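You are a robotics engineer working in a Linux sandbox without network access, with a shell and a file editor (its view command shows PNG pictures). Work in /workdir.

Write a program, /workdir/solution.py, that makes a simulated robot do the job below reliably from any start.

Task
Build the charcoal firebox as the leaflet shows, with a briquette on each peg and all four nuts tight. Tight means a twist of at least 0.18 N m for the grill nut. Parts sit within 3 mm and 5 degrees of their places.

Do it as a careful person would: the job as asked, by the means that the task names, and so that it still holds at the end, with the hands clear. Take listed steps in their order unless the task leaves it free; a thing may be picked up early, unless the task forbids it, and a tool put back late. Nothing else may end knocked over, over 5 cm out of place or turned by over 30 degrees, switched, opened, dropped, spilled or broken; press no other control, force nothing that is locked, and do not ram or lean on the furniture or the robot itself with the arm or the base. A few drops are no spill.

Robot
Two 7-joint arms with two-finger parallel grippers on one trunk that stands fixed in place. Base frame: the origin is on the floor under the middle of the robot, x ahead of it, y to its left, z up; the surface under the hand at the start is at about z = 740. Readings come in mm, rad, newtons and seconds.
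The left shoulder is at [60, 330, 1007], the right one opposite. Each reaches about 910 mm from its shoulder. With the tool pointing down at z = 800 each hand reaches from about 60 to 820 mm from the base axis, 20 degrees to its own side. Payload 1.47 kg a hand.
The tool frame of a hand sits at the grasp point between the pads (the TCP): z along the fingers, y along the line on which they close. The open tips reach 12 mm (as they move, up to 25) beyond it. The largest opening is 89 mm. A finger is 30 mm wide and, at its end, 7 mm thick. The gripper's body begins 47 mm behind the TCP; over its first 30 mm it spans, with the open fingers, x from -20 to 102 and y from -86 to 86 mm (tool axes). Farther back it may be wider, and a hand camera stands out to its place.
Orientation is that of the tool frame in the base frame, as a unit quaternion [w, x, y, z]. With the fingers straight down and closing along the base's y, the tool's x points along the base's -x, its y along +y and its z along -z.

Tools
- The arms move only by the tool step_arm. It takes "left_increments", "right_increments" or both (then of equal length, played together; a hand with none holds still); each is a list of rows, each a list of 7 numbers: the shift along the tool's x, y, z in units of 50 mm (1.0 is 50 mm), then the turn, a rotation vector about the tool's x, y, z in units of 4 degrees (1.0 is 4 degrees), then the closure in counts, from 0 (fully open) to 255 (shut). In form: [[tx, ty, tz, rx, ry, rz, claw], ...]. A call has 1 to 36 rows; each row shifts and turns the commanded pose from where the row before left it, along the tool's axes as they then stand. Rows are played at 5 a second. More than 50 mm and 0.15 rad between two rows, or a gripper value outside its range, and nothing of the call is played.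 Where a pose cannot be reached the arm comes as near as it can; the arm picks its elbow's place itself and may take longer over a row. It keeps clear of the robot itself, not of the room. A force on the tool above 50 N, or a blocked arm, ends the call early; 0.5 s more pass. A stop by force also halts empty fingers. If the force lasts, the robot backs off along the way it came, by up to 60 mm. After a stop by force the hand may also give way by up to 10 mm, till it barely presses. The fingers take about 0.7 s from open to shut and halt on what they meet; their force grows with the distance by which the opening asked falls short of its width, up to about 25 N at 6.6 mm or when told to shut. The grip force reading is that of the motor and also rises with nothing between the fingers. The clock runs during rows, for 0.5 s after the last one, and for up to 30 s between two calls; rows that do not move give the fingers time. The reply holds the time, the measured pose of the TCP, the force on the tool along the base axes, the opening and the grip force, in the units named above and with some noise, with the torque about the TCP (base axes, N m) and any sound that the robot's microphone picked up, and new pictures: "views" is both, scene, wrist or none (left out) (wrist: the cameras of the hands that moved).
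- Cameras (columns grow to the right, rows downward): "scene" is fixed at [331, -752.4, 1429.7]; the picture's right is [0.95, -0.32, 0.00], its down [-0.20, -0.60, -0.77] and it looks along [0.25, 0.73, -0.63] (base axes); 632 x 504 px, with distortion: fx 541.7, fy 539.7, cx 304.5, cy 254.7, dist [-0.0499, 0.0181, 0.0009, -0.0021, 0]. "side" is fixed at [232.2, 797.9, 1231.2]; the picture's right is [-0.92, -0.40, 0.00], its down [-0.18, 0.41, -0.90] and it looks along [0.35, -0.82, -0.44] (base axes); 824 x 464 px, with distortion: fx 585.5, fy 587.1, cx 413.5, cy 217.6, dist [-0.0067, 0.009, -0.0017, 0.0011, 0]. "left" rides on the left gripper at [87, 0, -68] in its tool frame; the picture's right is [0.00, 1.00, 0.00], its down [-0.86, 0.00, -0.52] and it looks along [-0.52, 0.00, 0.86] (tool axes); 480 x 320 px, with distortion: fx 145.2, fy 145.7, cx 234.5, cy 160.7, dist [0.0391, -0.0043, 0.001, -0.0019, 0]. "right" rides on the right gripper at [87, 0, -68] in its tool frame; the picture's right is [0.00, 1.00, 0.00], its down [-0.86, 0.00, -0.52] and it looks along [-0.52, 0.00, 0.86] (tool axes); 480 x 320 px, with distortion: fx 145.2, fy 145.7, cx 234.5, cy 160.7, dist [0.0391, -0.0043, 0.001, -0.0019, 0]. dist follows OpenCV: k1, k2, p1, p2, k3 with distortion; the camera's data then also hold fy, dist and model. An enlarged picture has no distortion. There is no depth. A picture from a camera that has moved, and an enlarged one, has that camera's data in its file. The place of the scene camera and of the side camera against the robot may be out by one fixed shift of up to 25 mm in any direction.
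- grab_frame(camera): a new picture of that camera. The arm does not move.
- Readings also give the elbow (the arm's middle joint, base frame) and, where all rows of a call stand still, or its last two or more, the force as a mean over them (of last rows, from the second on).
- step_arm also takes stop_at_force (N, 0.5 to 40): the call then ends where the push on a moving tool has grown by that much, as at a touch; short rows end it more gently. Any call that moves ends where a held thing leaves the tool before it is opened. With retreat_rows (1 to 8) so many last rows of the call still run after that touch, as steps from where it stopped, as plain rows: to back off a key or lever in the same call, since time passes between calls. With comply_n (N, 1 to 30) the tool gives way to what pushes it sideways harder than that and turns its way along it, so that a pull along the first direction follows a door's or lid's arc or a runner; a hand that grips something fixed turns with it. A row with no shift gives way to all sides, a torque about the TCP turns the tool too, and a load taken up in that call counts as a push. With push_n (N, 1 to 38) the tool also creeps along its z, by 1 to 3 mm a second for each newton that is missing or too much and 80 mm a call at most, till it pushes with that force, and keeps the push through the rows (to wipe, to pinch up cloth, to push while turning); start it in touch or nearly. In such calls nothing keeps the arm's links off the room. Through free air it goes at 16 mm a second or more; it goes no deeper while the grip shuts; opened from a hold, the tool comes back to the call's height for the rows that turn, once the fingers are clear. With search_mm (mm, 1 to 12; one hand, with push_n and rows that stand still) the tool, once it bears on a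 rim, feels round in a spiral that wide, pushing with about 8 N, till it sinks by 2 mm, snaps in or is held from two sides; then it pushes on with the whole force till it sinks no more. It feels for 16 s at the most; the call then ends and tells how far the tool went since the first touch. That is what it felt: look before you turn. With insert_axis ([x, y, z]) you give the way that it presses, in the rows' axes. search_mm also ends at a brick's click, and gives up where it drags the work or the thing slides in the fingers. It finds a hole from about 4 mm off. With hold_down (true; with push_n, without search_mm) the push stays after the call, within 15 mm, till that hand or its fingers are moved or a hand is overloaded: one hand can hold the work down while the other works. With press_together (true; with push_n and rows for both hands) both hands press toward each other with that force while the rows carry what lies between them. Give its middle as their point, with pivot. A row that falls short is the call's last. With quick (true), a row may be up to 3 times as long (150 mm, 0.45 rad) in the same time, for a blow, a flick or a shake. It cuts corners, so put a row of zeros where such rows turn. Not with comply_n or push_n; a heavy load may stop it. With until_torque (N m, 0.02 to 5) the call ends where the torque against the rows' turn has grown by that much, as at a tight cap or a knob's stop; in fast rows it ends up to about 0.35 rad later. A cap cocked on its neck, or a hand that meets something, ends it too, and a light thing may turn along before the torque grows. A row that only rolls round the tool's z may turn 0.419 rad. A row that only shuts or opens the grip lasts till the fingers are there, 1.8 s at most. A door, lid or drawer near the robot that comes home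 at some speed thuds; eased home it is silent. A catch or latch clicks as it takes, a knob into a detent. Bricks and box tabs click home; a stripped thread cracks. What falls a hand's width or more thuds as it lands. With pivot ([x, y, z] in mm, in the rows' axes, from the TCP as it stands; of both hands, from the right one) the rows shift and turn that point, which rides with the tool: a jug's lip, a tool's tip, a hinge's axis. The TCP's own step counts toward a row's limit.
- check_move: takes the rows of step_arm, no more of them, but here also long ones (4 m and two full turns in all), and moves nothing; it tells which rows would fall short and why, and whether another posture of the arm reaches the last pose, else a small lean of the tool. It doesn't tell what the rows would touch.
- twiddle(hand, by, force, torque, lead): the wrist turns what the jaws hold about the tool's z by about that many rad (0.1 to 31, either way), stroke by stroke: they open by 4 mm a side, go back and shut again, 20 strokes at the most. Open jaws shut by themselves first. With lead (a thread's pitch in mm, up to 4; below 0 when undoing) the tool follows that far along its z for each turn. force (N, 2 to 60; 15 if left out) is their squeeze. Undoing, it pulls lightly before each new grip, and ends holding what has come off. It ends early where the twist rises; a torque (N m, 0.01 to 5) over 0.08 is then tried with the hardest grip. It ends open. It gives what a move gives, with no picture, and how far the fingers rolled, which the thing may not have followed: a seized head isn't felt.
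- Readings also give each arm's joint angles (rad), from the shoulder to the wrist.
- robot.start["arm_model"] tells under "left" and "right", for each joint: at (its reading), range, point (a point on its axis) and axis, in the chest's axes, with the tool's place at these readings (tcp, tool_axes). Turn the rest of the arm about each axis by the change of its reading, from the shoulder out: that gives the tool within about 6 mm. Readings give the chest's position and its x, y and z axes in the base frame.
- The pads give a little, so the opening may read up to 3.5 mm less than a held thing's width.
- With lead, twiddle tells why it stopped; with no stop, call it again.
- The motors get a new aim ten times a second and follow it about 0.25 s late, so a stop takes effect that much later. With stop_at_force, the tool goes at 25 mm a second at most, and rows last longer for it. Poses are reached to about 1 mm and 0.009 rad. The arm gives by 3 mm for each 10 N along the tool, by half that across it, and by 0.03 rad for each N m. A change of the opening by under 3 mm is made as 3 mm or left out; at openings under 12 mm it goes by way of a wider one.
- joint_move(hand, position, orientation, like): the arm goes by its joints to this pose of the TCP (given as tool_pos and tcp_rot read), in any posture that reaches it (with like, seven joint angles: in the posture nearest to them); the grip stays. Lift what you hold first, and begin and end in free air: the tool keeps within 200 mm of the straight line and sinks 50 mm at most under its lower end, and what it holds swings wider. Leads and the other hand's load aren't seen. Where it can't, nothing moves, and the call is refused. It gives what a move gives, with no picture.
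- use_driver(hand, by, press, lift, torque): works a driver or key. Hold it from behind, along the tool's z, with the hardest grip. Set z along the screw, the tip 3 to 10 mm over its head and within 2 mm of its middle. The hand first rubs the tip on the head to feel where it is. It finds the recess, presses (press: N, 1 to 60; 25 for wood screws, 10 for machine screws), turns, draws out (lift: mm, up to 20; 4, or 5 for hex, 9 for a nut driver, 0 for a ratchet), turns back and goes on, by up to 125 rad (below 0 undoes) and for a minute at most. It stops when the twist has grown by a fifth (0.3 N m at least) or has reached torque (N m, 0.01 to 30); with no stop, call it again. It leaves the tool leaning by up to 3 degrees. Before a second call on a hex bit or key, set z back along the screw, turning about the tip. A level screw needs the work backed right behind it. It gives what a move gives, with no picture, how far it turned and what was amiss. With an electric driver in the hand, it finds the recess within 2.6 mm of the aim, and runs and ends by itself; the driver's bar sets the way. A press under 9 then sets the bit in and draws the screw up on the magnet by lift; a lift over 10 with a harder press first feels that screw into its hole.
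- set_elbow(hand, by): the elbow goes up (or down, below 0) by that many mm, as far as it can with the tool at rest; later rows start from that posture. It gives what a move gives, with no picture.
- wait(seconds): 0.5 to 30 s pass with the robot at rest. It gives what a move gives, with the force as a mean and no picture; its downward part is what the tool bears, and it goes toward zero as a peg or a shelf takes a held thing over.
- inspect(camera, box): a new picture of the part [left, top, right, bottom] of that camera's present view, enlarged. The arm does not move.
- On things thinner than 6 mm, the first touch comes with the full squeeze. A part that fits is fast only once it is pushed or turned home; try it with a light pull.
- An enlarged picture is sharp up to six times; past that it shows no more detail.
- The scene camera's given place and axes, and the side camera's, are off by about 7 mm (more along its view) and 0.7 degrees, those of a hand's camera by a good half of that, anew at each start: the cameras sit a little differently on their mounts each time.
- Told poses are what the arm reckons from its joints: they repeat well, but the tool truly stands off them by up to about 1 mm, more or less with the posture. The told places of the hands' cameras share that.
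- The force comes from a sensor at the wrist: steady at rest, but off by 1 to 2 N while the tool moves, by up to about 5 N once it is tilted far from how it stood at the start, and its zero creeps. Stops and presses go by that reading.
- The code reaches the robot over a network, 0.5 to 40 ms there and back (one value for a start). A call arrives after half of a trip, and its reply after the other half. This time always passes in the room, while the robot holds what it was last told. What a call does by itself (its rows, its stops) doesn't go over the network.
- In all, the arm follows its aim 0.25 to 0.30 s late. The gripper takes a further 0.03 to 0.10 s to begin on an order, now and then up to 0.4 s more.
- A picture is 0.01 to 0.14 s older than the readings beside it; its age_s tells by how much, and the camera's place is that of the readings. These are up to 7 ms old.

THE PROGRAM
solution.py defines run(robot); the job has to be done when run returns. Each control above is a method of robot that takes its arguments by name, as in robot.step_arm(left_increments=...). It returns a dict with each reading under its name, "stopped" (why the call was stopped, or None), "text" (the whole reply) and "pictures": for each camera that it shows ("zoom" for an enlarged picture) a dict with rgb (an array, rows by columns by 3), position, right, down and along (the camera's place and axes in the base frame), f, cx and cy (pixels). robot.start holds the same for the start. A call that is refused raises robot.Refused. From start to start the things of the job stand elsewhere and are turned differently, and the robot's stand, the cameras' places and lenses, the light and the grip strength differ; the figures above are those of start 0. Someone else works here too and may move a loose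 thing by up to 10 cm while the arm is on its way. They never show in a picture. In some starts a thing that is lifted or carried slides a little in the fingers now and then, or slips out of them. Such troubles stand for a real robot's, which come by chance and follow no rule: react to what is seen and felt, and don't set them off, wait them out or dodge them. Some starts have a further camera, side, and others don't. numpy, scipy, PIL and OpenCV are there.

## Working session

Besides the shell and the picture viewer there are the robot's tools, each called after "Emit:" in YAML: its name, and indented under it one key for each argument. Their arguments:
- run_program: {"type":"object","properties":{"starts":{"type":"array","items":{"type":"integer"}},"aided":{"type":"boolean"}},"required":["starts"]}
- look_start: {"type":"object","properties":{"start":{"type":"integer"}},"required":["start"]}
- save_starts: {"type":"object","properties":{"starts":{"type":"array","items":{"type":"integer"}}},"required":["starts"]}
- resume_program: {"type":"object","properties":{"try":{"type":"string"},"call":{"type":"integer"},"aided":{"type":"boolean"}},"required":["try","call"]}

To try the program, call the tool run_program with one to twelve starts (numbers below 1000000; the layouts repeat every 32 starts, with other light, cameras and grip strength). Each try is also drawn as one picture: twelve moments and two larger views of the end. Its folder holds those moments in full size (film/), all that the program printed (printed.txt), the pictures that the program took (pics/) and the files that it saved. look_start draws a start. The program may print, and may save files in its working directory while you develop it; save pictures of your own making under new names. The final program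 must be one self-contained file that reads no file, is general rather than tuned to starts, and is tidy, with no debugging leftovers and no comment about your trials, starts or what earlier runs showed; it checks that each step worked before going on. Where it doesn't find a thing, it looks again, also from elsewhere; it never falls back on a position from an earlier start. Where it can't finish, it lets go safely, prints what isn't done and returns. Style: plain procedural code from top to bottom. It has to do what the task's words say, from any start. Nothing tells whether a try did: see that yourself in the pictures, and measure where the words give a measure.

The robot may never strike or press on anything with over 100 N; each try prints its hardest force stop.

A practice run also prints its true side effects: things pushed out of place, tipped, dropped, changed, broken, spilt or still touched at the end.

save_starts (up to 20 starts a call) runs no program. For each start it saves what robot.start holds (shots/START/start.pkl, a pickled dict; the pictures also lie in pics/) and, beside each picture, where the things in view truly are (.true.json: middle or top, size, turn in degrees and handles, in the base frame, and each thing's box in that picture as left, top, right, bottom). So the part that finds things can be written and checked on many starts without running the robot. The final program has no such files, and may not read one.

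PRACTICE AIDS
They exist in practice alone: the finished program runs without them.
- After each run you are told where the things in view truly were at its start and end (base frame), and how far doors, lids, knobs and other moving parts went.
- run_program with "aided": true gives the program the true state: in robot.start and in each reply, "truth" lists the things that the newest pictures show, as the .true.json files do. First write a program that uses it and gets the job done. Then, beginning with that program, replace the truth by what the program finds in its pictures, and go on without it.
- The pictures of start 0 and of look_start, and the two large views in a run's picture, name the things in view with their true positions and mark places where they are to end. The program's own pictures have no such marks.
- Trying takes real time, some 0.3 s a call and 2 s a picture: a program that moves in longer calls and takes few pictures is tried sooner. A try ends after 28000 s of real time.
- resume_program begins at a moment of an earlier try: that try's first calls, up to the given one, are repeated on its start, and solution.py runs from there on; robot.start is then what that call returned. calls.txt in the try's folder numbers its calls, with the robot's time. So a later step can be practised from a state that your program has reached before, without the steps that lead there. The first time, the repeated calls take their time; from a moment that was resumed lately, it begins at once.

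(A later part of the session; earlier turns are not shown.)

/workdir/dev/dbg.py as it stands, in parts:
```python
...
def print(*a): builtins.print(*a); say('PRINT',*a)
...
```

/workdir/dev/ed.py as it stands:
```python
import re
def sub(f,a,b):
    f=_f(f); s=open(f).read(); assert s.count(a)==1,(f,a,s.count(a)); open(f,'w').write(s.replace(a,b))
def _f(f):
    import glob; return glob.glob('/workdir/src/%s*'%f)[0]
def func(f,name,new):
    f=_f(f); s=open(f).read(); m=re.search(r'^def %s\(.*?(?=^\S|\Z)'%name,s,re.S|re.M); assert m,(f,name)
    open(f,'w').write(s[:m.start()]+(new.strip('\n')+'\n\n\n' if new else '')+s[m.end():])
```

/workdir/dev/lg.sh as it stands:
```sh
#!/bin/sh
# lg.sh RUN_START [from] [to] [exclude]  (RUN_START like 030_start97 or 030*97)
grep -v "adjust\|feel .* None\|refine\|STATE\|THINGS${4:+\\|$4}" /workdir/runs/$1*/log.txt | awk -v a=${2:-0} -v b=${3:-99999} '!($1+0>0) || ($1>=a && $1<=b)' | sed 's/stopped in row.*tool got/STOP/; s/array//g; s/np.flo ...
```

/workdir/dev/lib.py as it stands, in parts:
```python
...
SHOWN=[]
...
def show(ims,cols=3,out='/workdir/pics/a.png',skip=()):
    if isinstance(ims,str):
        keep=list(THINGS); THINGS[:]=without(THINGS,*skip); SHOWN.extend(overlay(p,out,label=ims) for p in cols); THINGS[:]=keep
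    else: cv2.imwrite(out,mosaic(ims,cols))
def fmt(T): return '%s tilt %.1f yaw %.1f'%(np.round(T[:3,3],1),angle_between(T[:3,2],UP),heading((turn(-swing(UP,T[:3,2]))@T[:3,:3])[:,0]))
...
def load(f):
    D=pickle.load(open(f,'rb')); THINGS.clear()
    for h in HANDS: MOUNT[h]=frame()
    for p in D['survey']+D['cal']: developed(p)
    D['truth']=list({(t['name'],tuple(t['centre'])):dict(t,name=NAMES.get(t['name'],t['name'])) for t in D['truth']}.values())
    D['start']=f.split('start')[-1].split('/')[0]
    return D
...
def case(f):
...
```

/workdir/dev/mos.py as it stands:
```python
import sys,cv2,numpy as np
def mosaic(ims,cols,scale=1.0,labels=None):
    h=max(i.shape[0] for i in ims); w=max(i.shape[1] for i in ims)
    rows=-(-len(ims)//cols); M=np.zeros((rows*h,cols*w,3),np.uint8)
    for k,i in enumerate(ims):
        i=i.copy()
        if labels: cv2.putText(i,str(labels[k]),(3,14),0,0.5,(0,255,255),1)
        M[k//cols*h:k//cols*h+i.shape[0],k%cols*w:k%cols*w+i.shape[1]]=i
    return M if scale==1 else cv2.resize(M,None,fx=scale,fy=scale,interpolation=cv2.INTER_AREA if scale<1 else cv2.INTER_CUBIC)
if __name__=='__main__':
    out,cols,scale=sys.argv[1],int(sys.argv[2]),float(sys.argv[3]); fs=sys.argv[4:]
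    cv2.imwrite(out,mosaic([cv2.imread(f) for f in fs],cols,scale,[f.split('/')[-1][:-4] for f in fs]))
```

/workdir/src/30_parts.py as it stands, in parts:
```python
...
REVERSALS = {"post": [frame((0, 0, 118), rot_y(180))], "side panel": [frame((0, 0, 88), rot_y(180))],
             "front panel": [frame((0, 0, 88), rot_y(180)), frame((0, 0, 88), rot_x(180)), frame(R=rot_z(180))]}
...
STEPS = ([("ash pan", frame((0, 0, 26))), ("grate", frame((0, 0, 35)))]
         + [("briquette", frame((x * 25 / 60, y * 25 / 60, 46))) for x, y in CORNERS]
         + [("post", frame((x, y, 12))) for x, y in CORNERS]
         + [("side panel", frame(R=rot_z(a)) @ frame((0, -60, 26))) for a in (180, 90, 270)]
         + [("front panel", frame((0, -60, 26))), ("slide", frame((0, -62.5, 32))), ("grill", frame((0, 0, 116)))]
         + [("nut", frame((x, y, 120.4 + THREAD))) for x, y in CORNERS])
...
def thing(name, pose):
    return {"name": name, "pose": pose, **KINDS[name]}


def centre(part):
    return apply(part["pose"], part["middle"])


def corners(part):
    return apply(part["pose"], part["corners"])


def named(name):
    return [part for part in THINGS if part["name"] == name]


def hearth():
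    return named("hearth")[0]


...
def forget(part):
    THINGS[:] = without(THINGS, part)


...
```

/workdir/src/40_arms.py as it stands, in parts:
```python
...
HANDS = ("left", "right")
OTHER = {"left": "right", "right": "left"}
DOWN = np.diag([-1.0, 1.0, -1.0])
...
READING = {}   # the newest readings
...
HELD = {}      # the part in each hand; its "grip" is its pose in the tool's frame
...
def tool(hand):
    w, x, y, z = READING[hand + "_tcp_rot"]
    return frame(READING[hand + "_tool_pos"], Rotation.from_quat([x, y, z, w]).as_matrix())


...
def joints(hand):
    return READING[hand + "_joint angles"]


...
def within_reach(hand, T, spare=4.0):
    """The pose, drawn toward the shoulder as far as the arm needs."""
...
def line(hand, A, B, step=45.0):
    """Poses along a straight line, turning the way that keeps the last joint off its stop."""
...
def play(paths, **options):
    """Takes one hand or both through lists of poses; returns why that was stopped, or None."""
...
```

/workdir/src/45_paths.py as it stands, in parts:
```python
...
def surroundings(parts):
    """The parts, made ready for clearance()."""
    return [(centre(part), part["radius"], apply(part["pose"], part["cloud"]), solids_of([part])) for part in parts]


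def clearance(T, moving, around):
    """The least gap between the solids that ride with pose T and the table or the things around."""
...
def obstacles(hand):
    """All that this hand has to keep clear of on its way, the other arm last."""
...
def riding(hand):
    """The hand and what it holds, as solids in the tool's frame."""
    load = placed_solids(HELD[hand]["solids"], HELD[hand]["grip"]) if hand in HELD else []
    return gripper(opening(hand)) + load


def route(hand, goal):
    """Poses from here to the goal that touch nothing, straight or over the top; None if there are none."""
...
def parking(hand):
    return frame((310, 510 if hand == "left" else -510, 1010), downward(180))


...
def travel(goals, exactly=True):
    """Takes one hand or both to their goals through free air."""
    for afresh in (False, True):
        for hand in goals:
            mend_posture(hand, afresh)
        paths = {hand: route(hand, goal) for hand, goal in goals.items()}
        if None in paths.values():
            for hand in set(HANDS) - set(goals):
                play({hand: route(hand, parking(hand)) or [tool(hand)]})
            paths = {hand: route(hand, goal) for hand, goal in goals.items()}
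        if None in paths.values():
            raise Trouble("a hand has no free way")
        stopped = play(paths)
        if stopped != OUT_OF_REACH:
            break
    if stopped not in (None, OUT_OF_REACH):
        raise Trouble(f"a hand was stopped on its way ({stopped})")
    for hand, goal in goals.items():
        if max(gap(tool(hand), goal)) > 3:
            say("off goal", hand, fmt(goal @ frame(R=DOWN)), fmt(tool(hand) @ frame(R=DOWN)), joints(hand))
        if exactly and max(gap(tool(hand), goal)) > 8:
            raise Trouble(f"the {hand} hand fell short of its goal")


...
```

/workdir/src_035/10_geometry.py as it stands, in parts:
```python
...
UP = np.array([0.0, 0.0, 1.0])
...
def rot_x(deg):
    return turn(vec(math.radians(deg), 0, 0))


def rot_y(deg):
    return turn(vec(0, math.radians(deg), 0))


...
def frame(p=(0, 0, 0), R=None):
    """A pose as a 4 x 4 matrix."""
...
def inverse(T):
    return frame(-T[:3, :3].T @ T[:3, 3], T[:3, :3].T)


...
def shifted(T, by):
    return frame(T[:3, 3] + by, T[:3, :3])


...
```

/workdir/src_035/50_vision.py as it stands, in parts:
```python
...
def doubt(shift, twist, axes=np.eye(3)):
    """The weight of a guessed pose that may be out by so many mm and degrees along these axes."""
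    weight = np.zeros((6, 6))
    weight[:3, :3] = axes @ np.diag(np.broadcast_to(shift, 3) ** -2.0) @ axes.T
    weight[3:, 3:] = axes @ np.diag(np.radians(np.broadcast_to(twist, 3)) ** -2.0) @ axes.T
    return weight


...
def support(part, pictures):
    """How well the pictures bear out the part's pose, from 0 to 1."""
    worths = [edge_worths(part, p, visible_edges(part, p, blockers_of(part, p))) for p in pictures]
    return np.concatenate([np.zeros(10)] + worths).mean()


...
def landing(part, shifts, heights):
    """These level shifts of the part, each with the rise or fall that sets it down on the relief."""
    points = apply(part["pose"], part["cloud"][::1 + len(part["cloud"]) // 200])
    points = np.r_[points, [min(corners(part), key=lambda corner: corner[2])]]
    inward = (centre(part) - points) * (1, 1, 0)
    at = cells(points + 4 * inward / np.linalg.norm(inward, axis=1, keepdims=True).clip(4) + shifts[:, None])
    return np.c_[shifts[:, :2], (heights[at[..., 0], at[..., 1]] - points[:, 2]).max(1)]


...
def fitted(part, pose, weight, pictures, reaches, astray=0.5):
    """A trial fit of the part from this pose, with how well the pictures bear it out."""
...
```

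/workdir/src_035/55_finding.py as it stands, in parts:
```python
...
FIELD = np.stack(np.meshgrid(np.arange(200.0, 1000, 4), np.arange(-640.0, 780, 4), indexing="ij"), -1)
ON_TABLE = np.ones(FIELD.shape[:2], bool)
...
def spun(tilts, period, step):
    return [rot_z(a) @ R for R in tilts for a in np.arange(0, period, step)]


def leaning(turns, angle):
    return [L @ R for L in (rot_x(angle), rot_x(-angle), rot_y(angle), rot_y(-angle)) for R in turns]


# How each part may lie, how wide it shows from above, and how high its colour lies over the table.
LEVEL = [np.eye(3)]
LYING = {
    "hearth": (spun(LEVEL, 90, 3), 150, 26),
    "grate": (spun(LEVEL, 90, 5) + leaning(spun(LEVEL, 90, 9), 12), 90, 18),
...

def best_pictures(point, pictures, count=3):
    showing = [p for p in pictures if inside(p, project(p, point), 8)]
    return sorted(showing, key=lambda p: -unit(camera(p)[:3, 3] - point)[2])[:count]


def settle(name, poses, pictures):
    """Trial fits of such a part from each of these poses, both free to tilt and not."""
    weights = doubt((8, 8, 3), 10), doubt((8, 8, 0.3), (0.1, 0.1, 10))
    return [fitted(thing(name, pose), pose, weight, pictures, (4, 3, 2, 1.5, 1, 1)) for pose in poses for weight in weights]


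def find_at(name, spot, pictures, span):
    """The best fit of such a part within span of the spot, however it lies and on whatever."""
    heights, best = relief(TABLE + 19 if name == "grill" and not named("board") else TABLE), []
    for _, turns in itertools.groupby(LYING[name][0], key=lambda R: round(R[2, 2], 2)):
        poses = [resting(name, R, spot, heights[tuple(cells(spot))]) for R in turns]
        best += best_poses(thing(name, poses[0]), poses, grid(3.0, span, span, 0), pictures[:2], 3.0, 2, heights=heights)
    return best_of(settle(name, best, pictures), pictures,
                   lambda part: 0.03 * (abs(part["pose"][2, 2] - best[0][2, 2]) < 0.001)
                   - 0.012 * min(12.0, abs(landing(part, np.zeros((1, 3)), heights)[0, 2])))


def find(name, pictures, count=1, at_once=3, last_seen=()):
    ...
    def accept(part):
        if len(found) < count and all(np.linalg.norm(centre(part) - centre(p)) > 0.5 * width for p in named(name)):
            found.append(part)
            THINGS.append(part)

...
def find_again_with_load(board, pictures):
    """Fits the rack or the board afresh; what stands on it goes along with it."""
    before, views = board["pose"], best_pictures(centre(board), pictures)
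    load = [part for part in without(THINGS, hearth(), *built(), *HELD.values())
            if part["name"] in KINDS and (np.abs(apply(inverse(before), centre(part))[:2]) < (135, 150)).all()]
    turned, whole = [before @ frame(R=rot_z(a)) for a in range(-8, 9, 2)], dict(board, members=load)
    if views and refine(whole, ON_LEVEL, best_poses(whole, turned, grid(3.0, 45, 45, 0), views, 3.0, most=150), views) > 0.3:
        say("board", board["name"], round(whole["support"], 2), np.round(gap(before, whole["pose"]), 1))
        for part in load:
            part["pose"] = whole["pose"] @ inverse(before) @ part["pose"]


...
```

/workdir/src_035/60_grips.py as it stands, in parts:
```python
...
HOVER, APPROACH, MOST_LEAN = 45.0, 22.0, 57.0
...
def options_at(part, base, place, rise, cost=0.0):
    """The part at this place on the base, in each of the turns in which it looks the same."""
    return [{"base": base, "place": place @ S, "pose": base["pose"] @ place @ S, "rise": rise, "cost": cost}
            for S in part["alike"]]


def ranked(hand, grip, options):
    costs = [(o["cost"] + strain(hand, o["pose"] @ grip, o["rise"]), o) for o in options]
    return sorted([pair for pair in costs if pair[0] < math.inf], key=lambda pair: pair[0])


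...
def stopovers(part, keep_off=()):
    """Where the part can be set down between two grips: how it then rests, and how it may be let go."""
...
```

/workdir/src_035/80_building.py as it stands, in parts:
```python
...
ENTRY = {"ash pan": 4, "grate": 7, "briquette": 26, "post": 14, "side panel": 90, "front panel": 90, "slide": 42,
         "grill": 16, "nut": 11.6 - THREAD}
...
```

```bash
cd /workdir; cat > dev/e10.py <<'E'
from lib import *
for f,hand,p,tilt in (('035_start118/case_0298_check_grip.pkl','right',None,0),('035_start117/case_0790_check_grip.pkl','left',None,0)):
    case(f); part=HELD[hand]; o=OTHER[hand]
    print(f,hand,fmt(tool(hand)@frame(R=DOWN)),'other',fmt(tool(o)@frame(R=DOWN)),READING[o+'_elbow'],joints(o))
    if hand=='right':
        name,place=STEPS[5]; goals=options_at(part,hearth(),place,ENTRY[name]+APPROACH)
    else: goals=[x for _,op in stopovers(part) for x in op]
    for c,g in ranked(hand,inverse(part['grip']),goals)[:4]:
        G=shifted(g['pose'],(g['rise']+20)*UP)@inverse(part['grip'])
        moving,around=riding(hand),surroundings(obstacles(hand))
        print(round(c,1),fmt(G@frame(R=DOWN)),route(hand,G) is not None,[round(clearance(G,moving,[a]),1) for a in around[-2:]],round(clearance(G,moving,around),1),round(clearance(tool(hand),moving,around),1))
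        for h in (0,950,1080):
            up,over=[within_reach(hand,shifted(T,UP*max(0,h-T[2,3]))) for T in (tool(hand),G)]
            print('   ',h,[round(min(clearance(T,moving,around) for T in [A]+line(hand,A,B,20.)),1) for A,B in ((tool(hand),up),(up,over),(over,G))])
E
cd dev && python e10.py
```

```text
035_start118/case_0298_check_grip.pkl right [ 841.  -303.6  845.5] tilt 25.5 yaw 172.2 other [ 329.2  400.2 1010.1] tilt 0.3 yaw 160.2 [-90.9, 317.8, 1263.0] [-0.117, -0.709, -0.105, 2.519, -0.072, 1.326, -0.525]
8.8 [497.5 123.3 903.9] tilt 40.3 yaw -115.3 True [30.0, 30.0] 27.8 30.0
    0 [30.0, np.float64(15.6), np.float64(27.8)]
    950 [30.0, 30.0, np.float64(27.8)]
    1080 [30.0, 30.0, np.float64(27.8)]
9.7 [487.8 137.6 903.9] tilt 40.2 yaw -175.3 True [30.0, 30.0] 27.8 30.0
    0 [30.0, np.float64(16.9), np.float64(27.8)]
    950 [30.0, 30.0, np.float64(27.8)]
    1080 [30.0, 30.0, np.float64(27.8)]
10.9 [514.7 124.6 903.9] tilt 40.4 yaw -55.3 True [30.0, 30.0] 27.8 30.0
    0 [30.0, np.float64(11.2), np.float64(27.8)]
    950 [30.0, 30.0, np.float64(27.8)]
    1080 [30.0, 30.0, np.float64(27.8)]
19.6 [495.3 153.1 903.9] tilt 40.2 yaw 124.7 False [np.float64(-12.3), 30.0] -12.3 30.0
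    0 [30.0, np.float64(-12.3), np.float64(-12.3)]
    950 [30.0, np.float64(-0.2), np.float64(-12.3)]
    1080 [30.0, np.float64(23.6), np.float64(-12.3)]
035_start117/case_0790_check_grip.pkl left [592.5 415.7 826.3] tilt 0.2 yaw -155.8 other [ 330.3 -399.9 1009.8] tilt 0.2 yaw -159.7 [-93.1, -339.7, 1262.1] [0.0, -0.714, -0.195, 2.515, -0.129, 1.333, -0.471]
15.9 [ 420.1 -146.5  818.5] tilt 24.5 yaw 89.7 False [np.float64(17.0), 30.0] 17.0 30.0
    0 [30.0, np.float64(-12.4), np.float64(17.0)]
    950 [30.0, np.float64(24.7), np.float64(17.0)]
    1080 [30.0, 30.0, np.float64(17.0)]
16.3 [ 416.5 -149.9  818.5] tilt 24.5 yaw 179.7 True [30.0, 30.0] 30.0 30.0
    0 [30.0, np.float64(-14.7), 30.0]
    950 [30.0, 30.0, 30.0]
    1080 [30.0, 30.0, 30.0]
17.1 [ 422.6 -147.6  818.5] tilt 24.5 yaw 44.7 True [30.0, 30.0] 30.0 30.0
    0 [30.0, np.float64(-14.9), 30.0]
    950 [30.0, 30.0, 30.0]
    1080 [30.0, 30.0, 30.0]
17.5 [ 417.4 -152.4  818.5] tilt 24.5 yaw -135.3 True [30.0, 30.0] 30.0 30.0
    0 [30.0, np.float64(-15.4), 30.0]
    950 [30.0, 30.0, 30.0]
    1080 [30.0, 30.0, 30.0]
```

```bash
cd /workdir; cat > /tmp/p1.py <<'E'
import sys; sys.path.insert(0,'dev')
from ed import *
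sub('45','''        if None in paths.values():
            for hand in set(HANDS) - set(goals):
                play({hand: route(hand, parking(hand)) or [tool(hand)]})
            paths = {hand: route(hand, goal) for hand, goal in goals.items()}
        if None in paths.values():
''','''        for aside in sorted(HANDS, key=lambda hand: paths.get(hand, ()) is None):
            if None in paths.values():
                play({aside: route(aside, parking(aside)) or [tool(aside)]})
                paths = {hand: route(hand, goal) for hand, goal in goals.items()}
        if None in paths.values():
''')
E
python /tmp/p1.py; cat > dev/e11.py <<'E'
from lib import *
for f in sys.argv[1:]:
    part,pics=case(f)
    forget(part)
    print(f,part['name'],fmt(part['pose']))
    for S in [frame()]+REVERSALS[part['name']]:
        t=settle(part['name'],[part['pose']@S],pics)
        print('  plain',round(support(dict(part,pose=part['pose']@S),pics),3),'fitted',[round(x['support'],3) for x in t],[np.round(centre(x),1) for x in t])
        show('r',pics,[t[0]])
show(SHOWN,4)
E
cd dev; python e11.py 035_start117/case_0580_refit.pkl 035_start112/case_0506_refit.pkl; grep -n "find post\|refit post" ../runs/035_start117/log.txt | cut -c1-200 | head -20
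```

```text
035_start117/case_0580_refit.pkl post [ 347.5 -138.   749.9] tilt 89.9 yaw 44.9
  plain 0.369 fitted [np.float64(0.653), np.float64(0.63)] [array([ 389.7, -180.1,  749.1]), array([ 389.2, -180.8,  750. ])]
  plain 0.384 fitted [np.float64(0.713), np.float64(0.705)] [array([ 388.1, -178.6,  749.4]), array([ 387.6, -179.2,  749.9])]
035_start112/case_0506_refit.pkl side panel [623.9 187.9 776.6] tilt 102.8 yaw 95.9
  plain 0.318 fitted [np.float64(0.513), np.float64(0.511)] [array([667.6, 186.1, 766.9]), array([667.7, 186.1, 766.9])]
  plain 0.492 fitted [np.float64(0.739), np.float64(0.736)] [array([667.6, 186.1, 766.9]), array([667.6, 186.1, 766.9])]
609: 460  687.5 refit post [0.72, 0.72, 0.72, 0.72] [0.4 0.6 1.1] [640.6 248.5 751.1] tilt 0.1 yaw -88.8
651: 493  741.2 refit post [0.75, 0.74, 0.75, 0.75] [0.5 0.6 0.3] [702.7 249.4 750.2] tilt 0.1 yaw -89.0
694: 524  780.3 refit post [0.73, 0.73, 0.73, 0.73] [0.5 0.3 0.8] [764.6 250.4 750.8] tilt 0.1 yaw -88.9
715: 545  805.7 refit post [0.11, 0.11, 0.07, 0.08] [-6.1 -7.3 -3. ] [696.4 242.1 746.7] tilt 2.1 yaw -89.8
723: 551  810.8 find post 0.52 0.72 [619.8 248.9 772.7] tilt 90.0 yaw 90.7
726: 555  819.5 refit post [0.57, 0.57, 0.54, 0.54] [7.3 0.3 2.4] [627.2 249.1 774.8] tilt 89.8 yaw 90.9
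749: 580  861.7 refit post [0.66, 0.63, 0.66, 0.64] [-0.1  0.4 -1. ] [ 347.4 -137.6  749. ] tilt 89.9 yaw 48.9
796: 613  911.7 refit post [0.72, 0.72, 0.72, 0.72] [0.4 0.6 0.4] [826.6 251.6 749.9] tilt 0.1 yaw -89.0
```

View /workdir/pics/a.png

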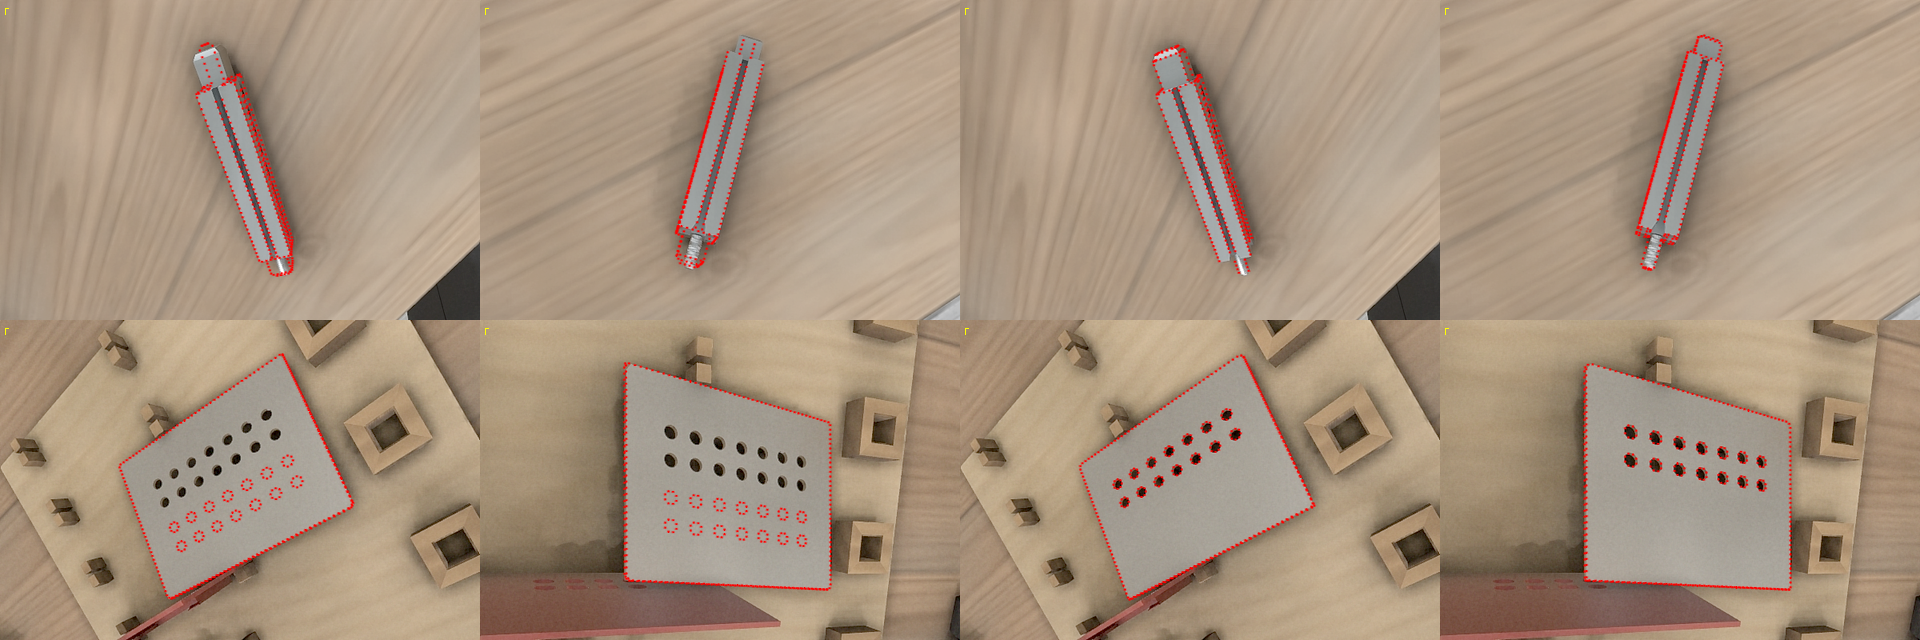

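```bash
cd /workdir; grep -n "PRINT" runs/035_start119/log.txt | head -5 | cut -c1-150; n=$(grep -m1 "PRINT" runs/035_start119/log.txt | awk '{print $1}'); N=42 W=170 dev/lg.sh 035_start119 $((n-32)) $((n+25)) TEXT
```

```text
260: 175  285.9 PRINT Looking again, as the briquette is not under the hand.
672: 480  737.0 PRINT Trying again, as the side panel sits badly in the fingers.
686: 494  763.3 PRINT Looking again, as the side panel is not where it was.
781: 567  883.1 PRINT Trying again, as no hand gets at the side panel.
787: 572  891.2 PRINT Trying again, as no hand gets at the side panel.
 147 247.3 shut 78.8 78.8
 150 250.3 grip [-0.5 -0.3 0.2] [ 0. 0.2 -0.3] 0.64
 150 250.3 room 9.3 129
 151 252.2 elbow left [0.236, -0.354, -0.005, 2.672, 1.368, 0.583, -0.106]
 157 262.3 grip [ 0.2 -0. 0.5] [-0. 0.1 -0. ] 0.63
 157 262.3 build [0.36 0.07] 0.63 [0.69, 0.63] [-0. -0.1 -0. ] [([-0. , 0.5, -0.3])]
 157 262.3 room 9.6 128
 161 268.7 peck [0. 0.] 0.0 -6.8
 162 269.8 short -0.2
 166 271.9 build [0.47 0.09] 0.62 [0.61] [ 0. -0.2 -0.1] []
 166 271.9 there grate 0.61 0.2
 166 271.9 seat grate 0.61 0.5 0.3
 166 271.9 STEP 2 briquette
 170 278.7 there briquette 0.63 0.42
 170 278.7 refit briquette [0.63, 0.62, 0.63, 0.62, 0.62] [ 0.1 -0.2 -1.3] [ 528.7 -394.2 755.1] tilt 89.7 yaw 174.0
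 170 278.7 plan briquette right 52.3 52.0 [ 493.5 -389.9 768.8] tilt 44.7 yaw 173.6 hearth [580.2 -6.8 821.7] tilt 44.9 yaw -77.3
 172 282.5 elbow right [-0.367, -0.272, 0.41, 2.787, -0.935, 0.37, 0.773]
 175 285.9 last look 0.01 [0.2 0.1]
 175 285.9 PRINT Looking again, as the briquette is not under the hand.
 176 287.3 elbow right [-2.621, -0.337, 2.407, 2.85, -0.283, -0.778, 0.309]
 178 295.2 reposture right [0.264, -0.77, -0.389, 2.508, -0.271, 1.368, -0.318]
 184 299.5 look around briquette [ 508.8 -391.84 755.04]
 184 299.5 find briquette 0.67 0.99 [ 441.5 -437.9 756.3] tilt 90.0 yaw -6.4
 188 307.4 there briquette 0.66 0.42
 188 307.4 refit briquette [0.66, 0.66, 0.66, 0.66, 0.66] [ 0. 0. -0.5] [ 441.5 -438.1 755.9] tilt 90.2 yaw -5.7
 188 307.4 plan briquette right 47.4 52.0 [ 476.9 -441.8 769.3] tilt 45.2 yaw 174.2 hearth [573.3 -29.1 821.7] tilt 45.0 yaw -137.4
 192 313.2 last look 0.57 [1. 0.2]
 196 319.1 shut 38.0 38
 199 322.2 grip [-0.5 -0.2 0.9] [-0.2 0.2 0.1] 0.68
 199 322.2 room 8.8 274
```

```bash
cd /workdir; N=36 W=170 dev/lg.sh 035_start119 455 496 TEXT
```

```text
 455 692.9 shut 2.1 2
 458 696.0 grip [-24.4 0.6 -10.7] [ 0.2 -2.9 0.4] 0.49
 458 696.0 room 2.6 75
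 460 701.2 feel left STOP [0.2 0.5 1.8] [-0.3 0.4 0.2]
 462 703.6 elbow right [1.145, -0.756, -0.735, 3.007, 0.251, -0.002, -2.754]
 465 705.4 grip [25. -0.2 9.3] [-0.3 3.4 -0.5] 0.73
 465 705.4 build [0.87 0.14] 0.62 [0.73, 0.75, 0.73] [-0. -0.3 0.4] [([-0.3, 1. , -0.4]), ([ 0.7, -0.4, 0.1])]
 465 705.4 room 7.8 81
 471 714.8 peck [0. 0.] 0.0 -7.1
 472 719.2 feel left STOP [ 0.1 1.5 14.2] [0.8 1.9 1.2]
 472 719.2 short 16.6
 473 724.0 room 7.8 81
 474 724.9 elbow right [1.159, -0.316, -0.833, 2.217, 0.408, 0.672, -2.796]
 480 737.0 grip [ 14.5 0.2 -22.6] [ 0.1 -31.6 -0. ] 0.58
 480 737.0 build [0.13 0.14] 0.57 [0.61, 0.7, 0.58] [-0.2 -0.2 0.3] [([0.2, 0.2, 0.5]), ([ 0.8, -0.7, 0.1])]
 480 737.0 room -16.0 167
 480 737.0 PRINT Trying again, as the side panel sits badly in the fingers.
 481 737.0 grip [ 0.9 -1.3 -0.5] [1.4 0.1 0.7] 0.72
 482 740.4 elbow right [0.145, -0.503, 0.492, 2.588, 0.218, 0.248, 2.262]
 486 748.9 grip [ 0.4 -0.5 -0.5] [0. 0.2 0.2] 0.71
 487 750.6 feel left STOP [ 1.1 -1.2 7.2] [-0.5 0.1 0.3]
 490 757.0 off goal left [ 330. 400. 1010.] tilt 0.0 yaw 160.0 [ 325.5 400.2 1009.5] tilt 0.4 yaw 160.4 [0.129, -0.754, -0.297, 2.522, -0.199, 1.354, -0.389]
 494 763.3 there side panel 0.21 0.42
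 494 763.3 refit side panel [0.21, 0.2, 0.21, 0.21, 0.19, 0.18] [ 7.4 2.8 -3. ] [ 393.7 -231.1 787.3] tilt 31.3 yaw 102.1
 494 763.3 PRINT Looking again, as the side panel is not where it was.
 495 764.4 elbow right [0.178, -0.113, 0.712, 2.278, -0.508, 1.372, 2.723]
```

```bash
cd /workdir; cat > /tmp/p2.py <<'E'
import sys; sys.path.insert(0,'dev')
from ed import *
# --- finding
sub('55','''def leaning(turns, angle):
    return [L @ R for L in (rot_x(angle), rot_x(-angle), rot_y(angle), rot_y(-angle)) for R in turns]
''','''def leaning(turns, angle):
    return [L @ R for L in (rot_x(angle), rot_x(-angle), rot_y(angle), rot_y(-angle)) for R in turns]


def tipped(*angles, step=6):
    """One set of turns for each of these angles by which a part may be tipped onto its face."""
    return [spun([rot_x(a)], 360, step) for a in angles]
''')
s=open('src/55_finding.py').read()
a=s.index('# How each part may lie'); b=s.index('def best_pictures')
s=s[:a]+'''# The sets of turns in which each part may lie, how wide it shows from above, and how high its colour lies.
LEVEL = [np.eye(3)]
TOPPLED = tipped(*range(0, 91, 10)) + [spun([rot_y(a) @ rot_x(90)], 360, 6) for a in range(10, 91, 10)]
LYING = {
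    "hearth": ([spun(LEVEL, 90, 3)], 150, 26),
    "grate": ([spun(LEVEL, 90, 5), leaning(spun(LEVEL, 90, 9), 12)], 90, 18),
    "ash pan": ([spun(LEVEL, 90, 5), leaning(spun(LEVEL, 90, 9), 12)], 90, 14),
    "grill": ([spun(LEVEL, 180, 3), leaning(spun(LEVEL, 180, 6), 7)], 130, 22),
    "briquette": ([spun(LEVEL, 60, 10), leaning(spun(LEVEL, 60, 15), 17), spun([rot_y(90)], 180, 10)], 34, 30),
    "nut": ([LEVEL, leaning(LEVEL, 22), *tipped(48, 90, step=20), [rot_x(180)]], 22, 15),
    "slide": (tipped(65, 80, 93, -90, 0, step=8), 45, 16),
    "front panel": (TOPPLED, 70, 25),
    "side panel": (TOPPLED, 70, 25),
    "post": (tipped(90, 80, 100, 68, 112), 24, 14),
}


'''+s[b:]
open('src/55_finding.py','w').write(s)
func('55','settle','''
def settle(name, poses, pictures):
    """Trial fits of such a part from each of these poses, both free to tilt and not, and end over end."""
    weights = doubt((8, 8, 3), 10), doubt((8, 8, 0.3), (0.1, 0.1, 10))
    trials = [fitted(thing(name, pose), pose, weight, pictures, (4, 3, 2, 1.5, 1, 1)) for pose in poses for weight in weights]
    best = max(trials, key=lambda trial: trial["support"])
    reversed_poses = [best["pose"] @ S for S in REVERSALS.get(name, []) if best["pose"][2, 2] < 0.99]
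    return trials + [fitted(thing(name, pose), pose, weights[0], pictures, (3, 2, 1.5, 1, 1)) for pose in reversed_poses]
''')
sub('55','''    for _, turns in itertools.groupby(LYING[name][0], key=lambda R: round(R[2, 2], 2)):
''','''    for turns in LYING[name][0]:
''')
sub('55','''        if len(found) < count and all(np.linalg.norm(centre(part) - centre(p)) > 0.5 * width for p in named(name)):
''','''        if len(found) < count and centre(part)[0] > FIELD[ON_TABLE][:, 0].min() + 40 \\
                and all(np.linalg.norm(centre(part) - centre(p)) > 0.3 * width for p in named(name)):
''')
sub('55','views, 3.0, most=150), views) > 0.3:','views, 3.0, most=150), views) > 0.42:')
sub('50','''    points = np.r_[points, [min(corners(part), key=lambda corner: corner[2])]]
''','''    points = np.r_[points, (points[::2] + centre(part)) / 2, [min(corners(part), key=lambda corner: corner[2])]]
''')
E
python /tmp/p2.py; python - <<'E'
import json,glob
xs=[]
for f in glob.glob('/workdir/shots/*/pics/000_scene.true.json'):
    d=json.load(open(f)); d=d if isinstance(d,list) else d.get('things',d)
    for t in d: xs.append((t['centre'][0] if 'centre' in t else t['top'][0],t['name']))
print(sorted(xs)[:8])
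E
grep -h "board rack\|board board" runs/03[45]*/log.txt | awk '{print $4,$5}' | sort | uniq -c | awk '{printf "%s %s x%s; ",$2,$3,$1}'; cat dev/s3.py | head -30
```

```text
[(352.0, 'draft slide'), (396.0, 'draft slide'), (398.0, 'draft slide'), (417.0, 'draft slide'), (422.0, 'draft slide'), (448.0, 'hex briquette'), (450.0, 'draft slide'), (454.0, 'draft slide')]
board 0.34 x1; board 0.37 x1; board 0.41 x1; board 0.52 x1; board 0.53 x2; board 0.54 x5; board 0.55 x8; board 0.56 x1; board 0.57 x1; board 0.58 x3; board 0.59 x2; board 0.6 x1; board 0.61 x2; board 0.62 x1; board 0.63 x1; board 0.64 x3; board 0.65 x4; board 0.68 x1; rack 0.37 x1; rack 0.46 x1; rack 0.58 x1; rack 0.6 x1; rack 0.61 x1; rack 0.65 x1; rack 0.67 x1; rack 0.69 x1; rack 0.7 x2; rack 0.71 x5; rack 0.72 x13; rack 0.73 x7; rack 0.74 x1; from lib import *
import lib,re
LOG=[]
def say(*a): LOG.append(' '.join(str(x) for x in a))
lib.say=say
def detect(D):
    S=D['survey']; ON_TABLE[:]=True; LOG.clear()
    for p in S+D['cal']: p['shift']=np.zeros(3)
    t=time.time(); find_table(S); find_clutter(S); h=find('hearth',S,1,1)[0]; T=[time.time()-t]
    h['pose']=facing_robot(h)
    fit([h],[ON_LEVEL],D['cal'],(16,12,8,6,4,2.5,1.5,1),mounts=True)
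    fit([h],[ON_LEVEL],D['cal']+S,(3,2,1.5,1,1),mounts=True)
    t=time.time(); find_rack(S)
    for n in ('post','front panel','side panel'): find_in_slots(n,S)
    find_board(S); big=named('hearth')+named('rack')+named('board')
    fit(big,[ON_LEVEL]*len(big),D['cal']+S,(3,2,1.5,1,1),mounts=True); T.append(time.time()-t)
    for n in MOVABLE:
        t=time.time(); find_parts(n,S); T.append(time.time()-t)
    return T
if __name__=='__main__':
  ims=[]
  sel=sys.argv[1:]
  for f in surveys():
    D=load(f)
    if sel and D['start'] not in sel: continue
    T=detect(D); out=[]
    for t in D['truth']:
        c=[p for p in named(t['name'])]
        if not c: out.append('MISSING '+t['name']); continue
        p=min(c,key=lambda p:np.linalg.norm(centre(p)-t['centre'])); e=np.linalg.norm(centre(p)-t['centre']); ti=angle_between(p['pose'][:3,2],UP)
```

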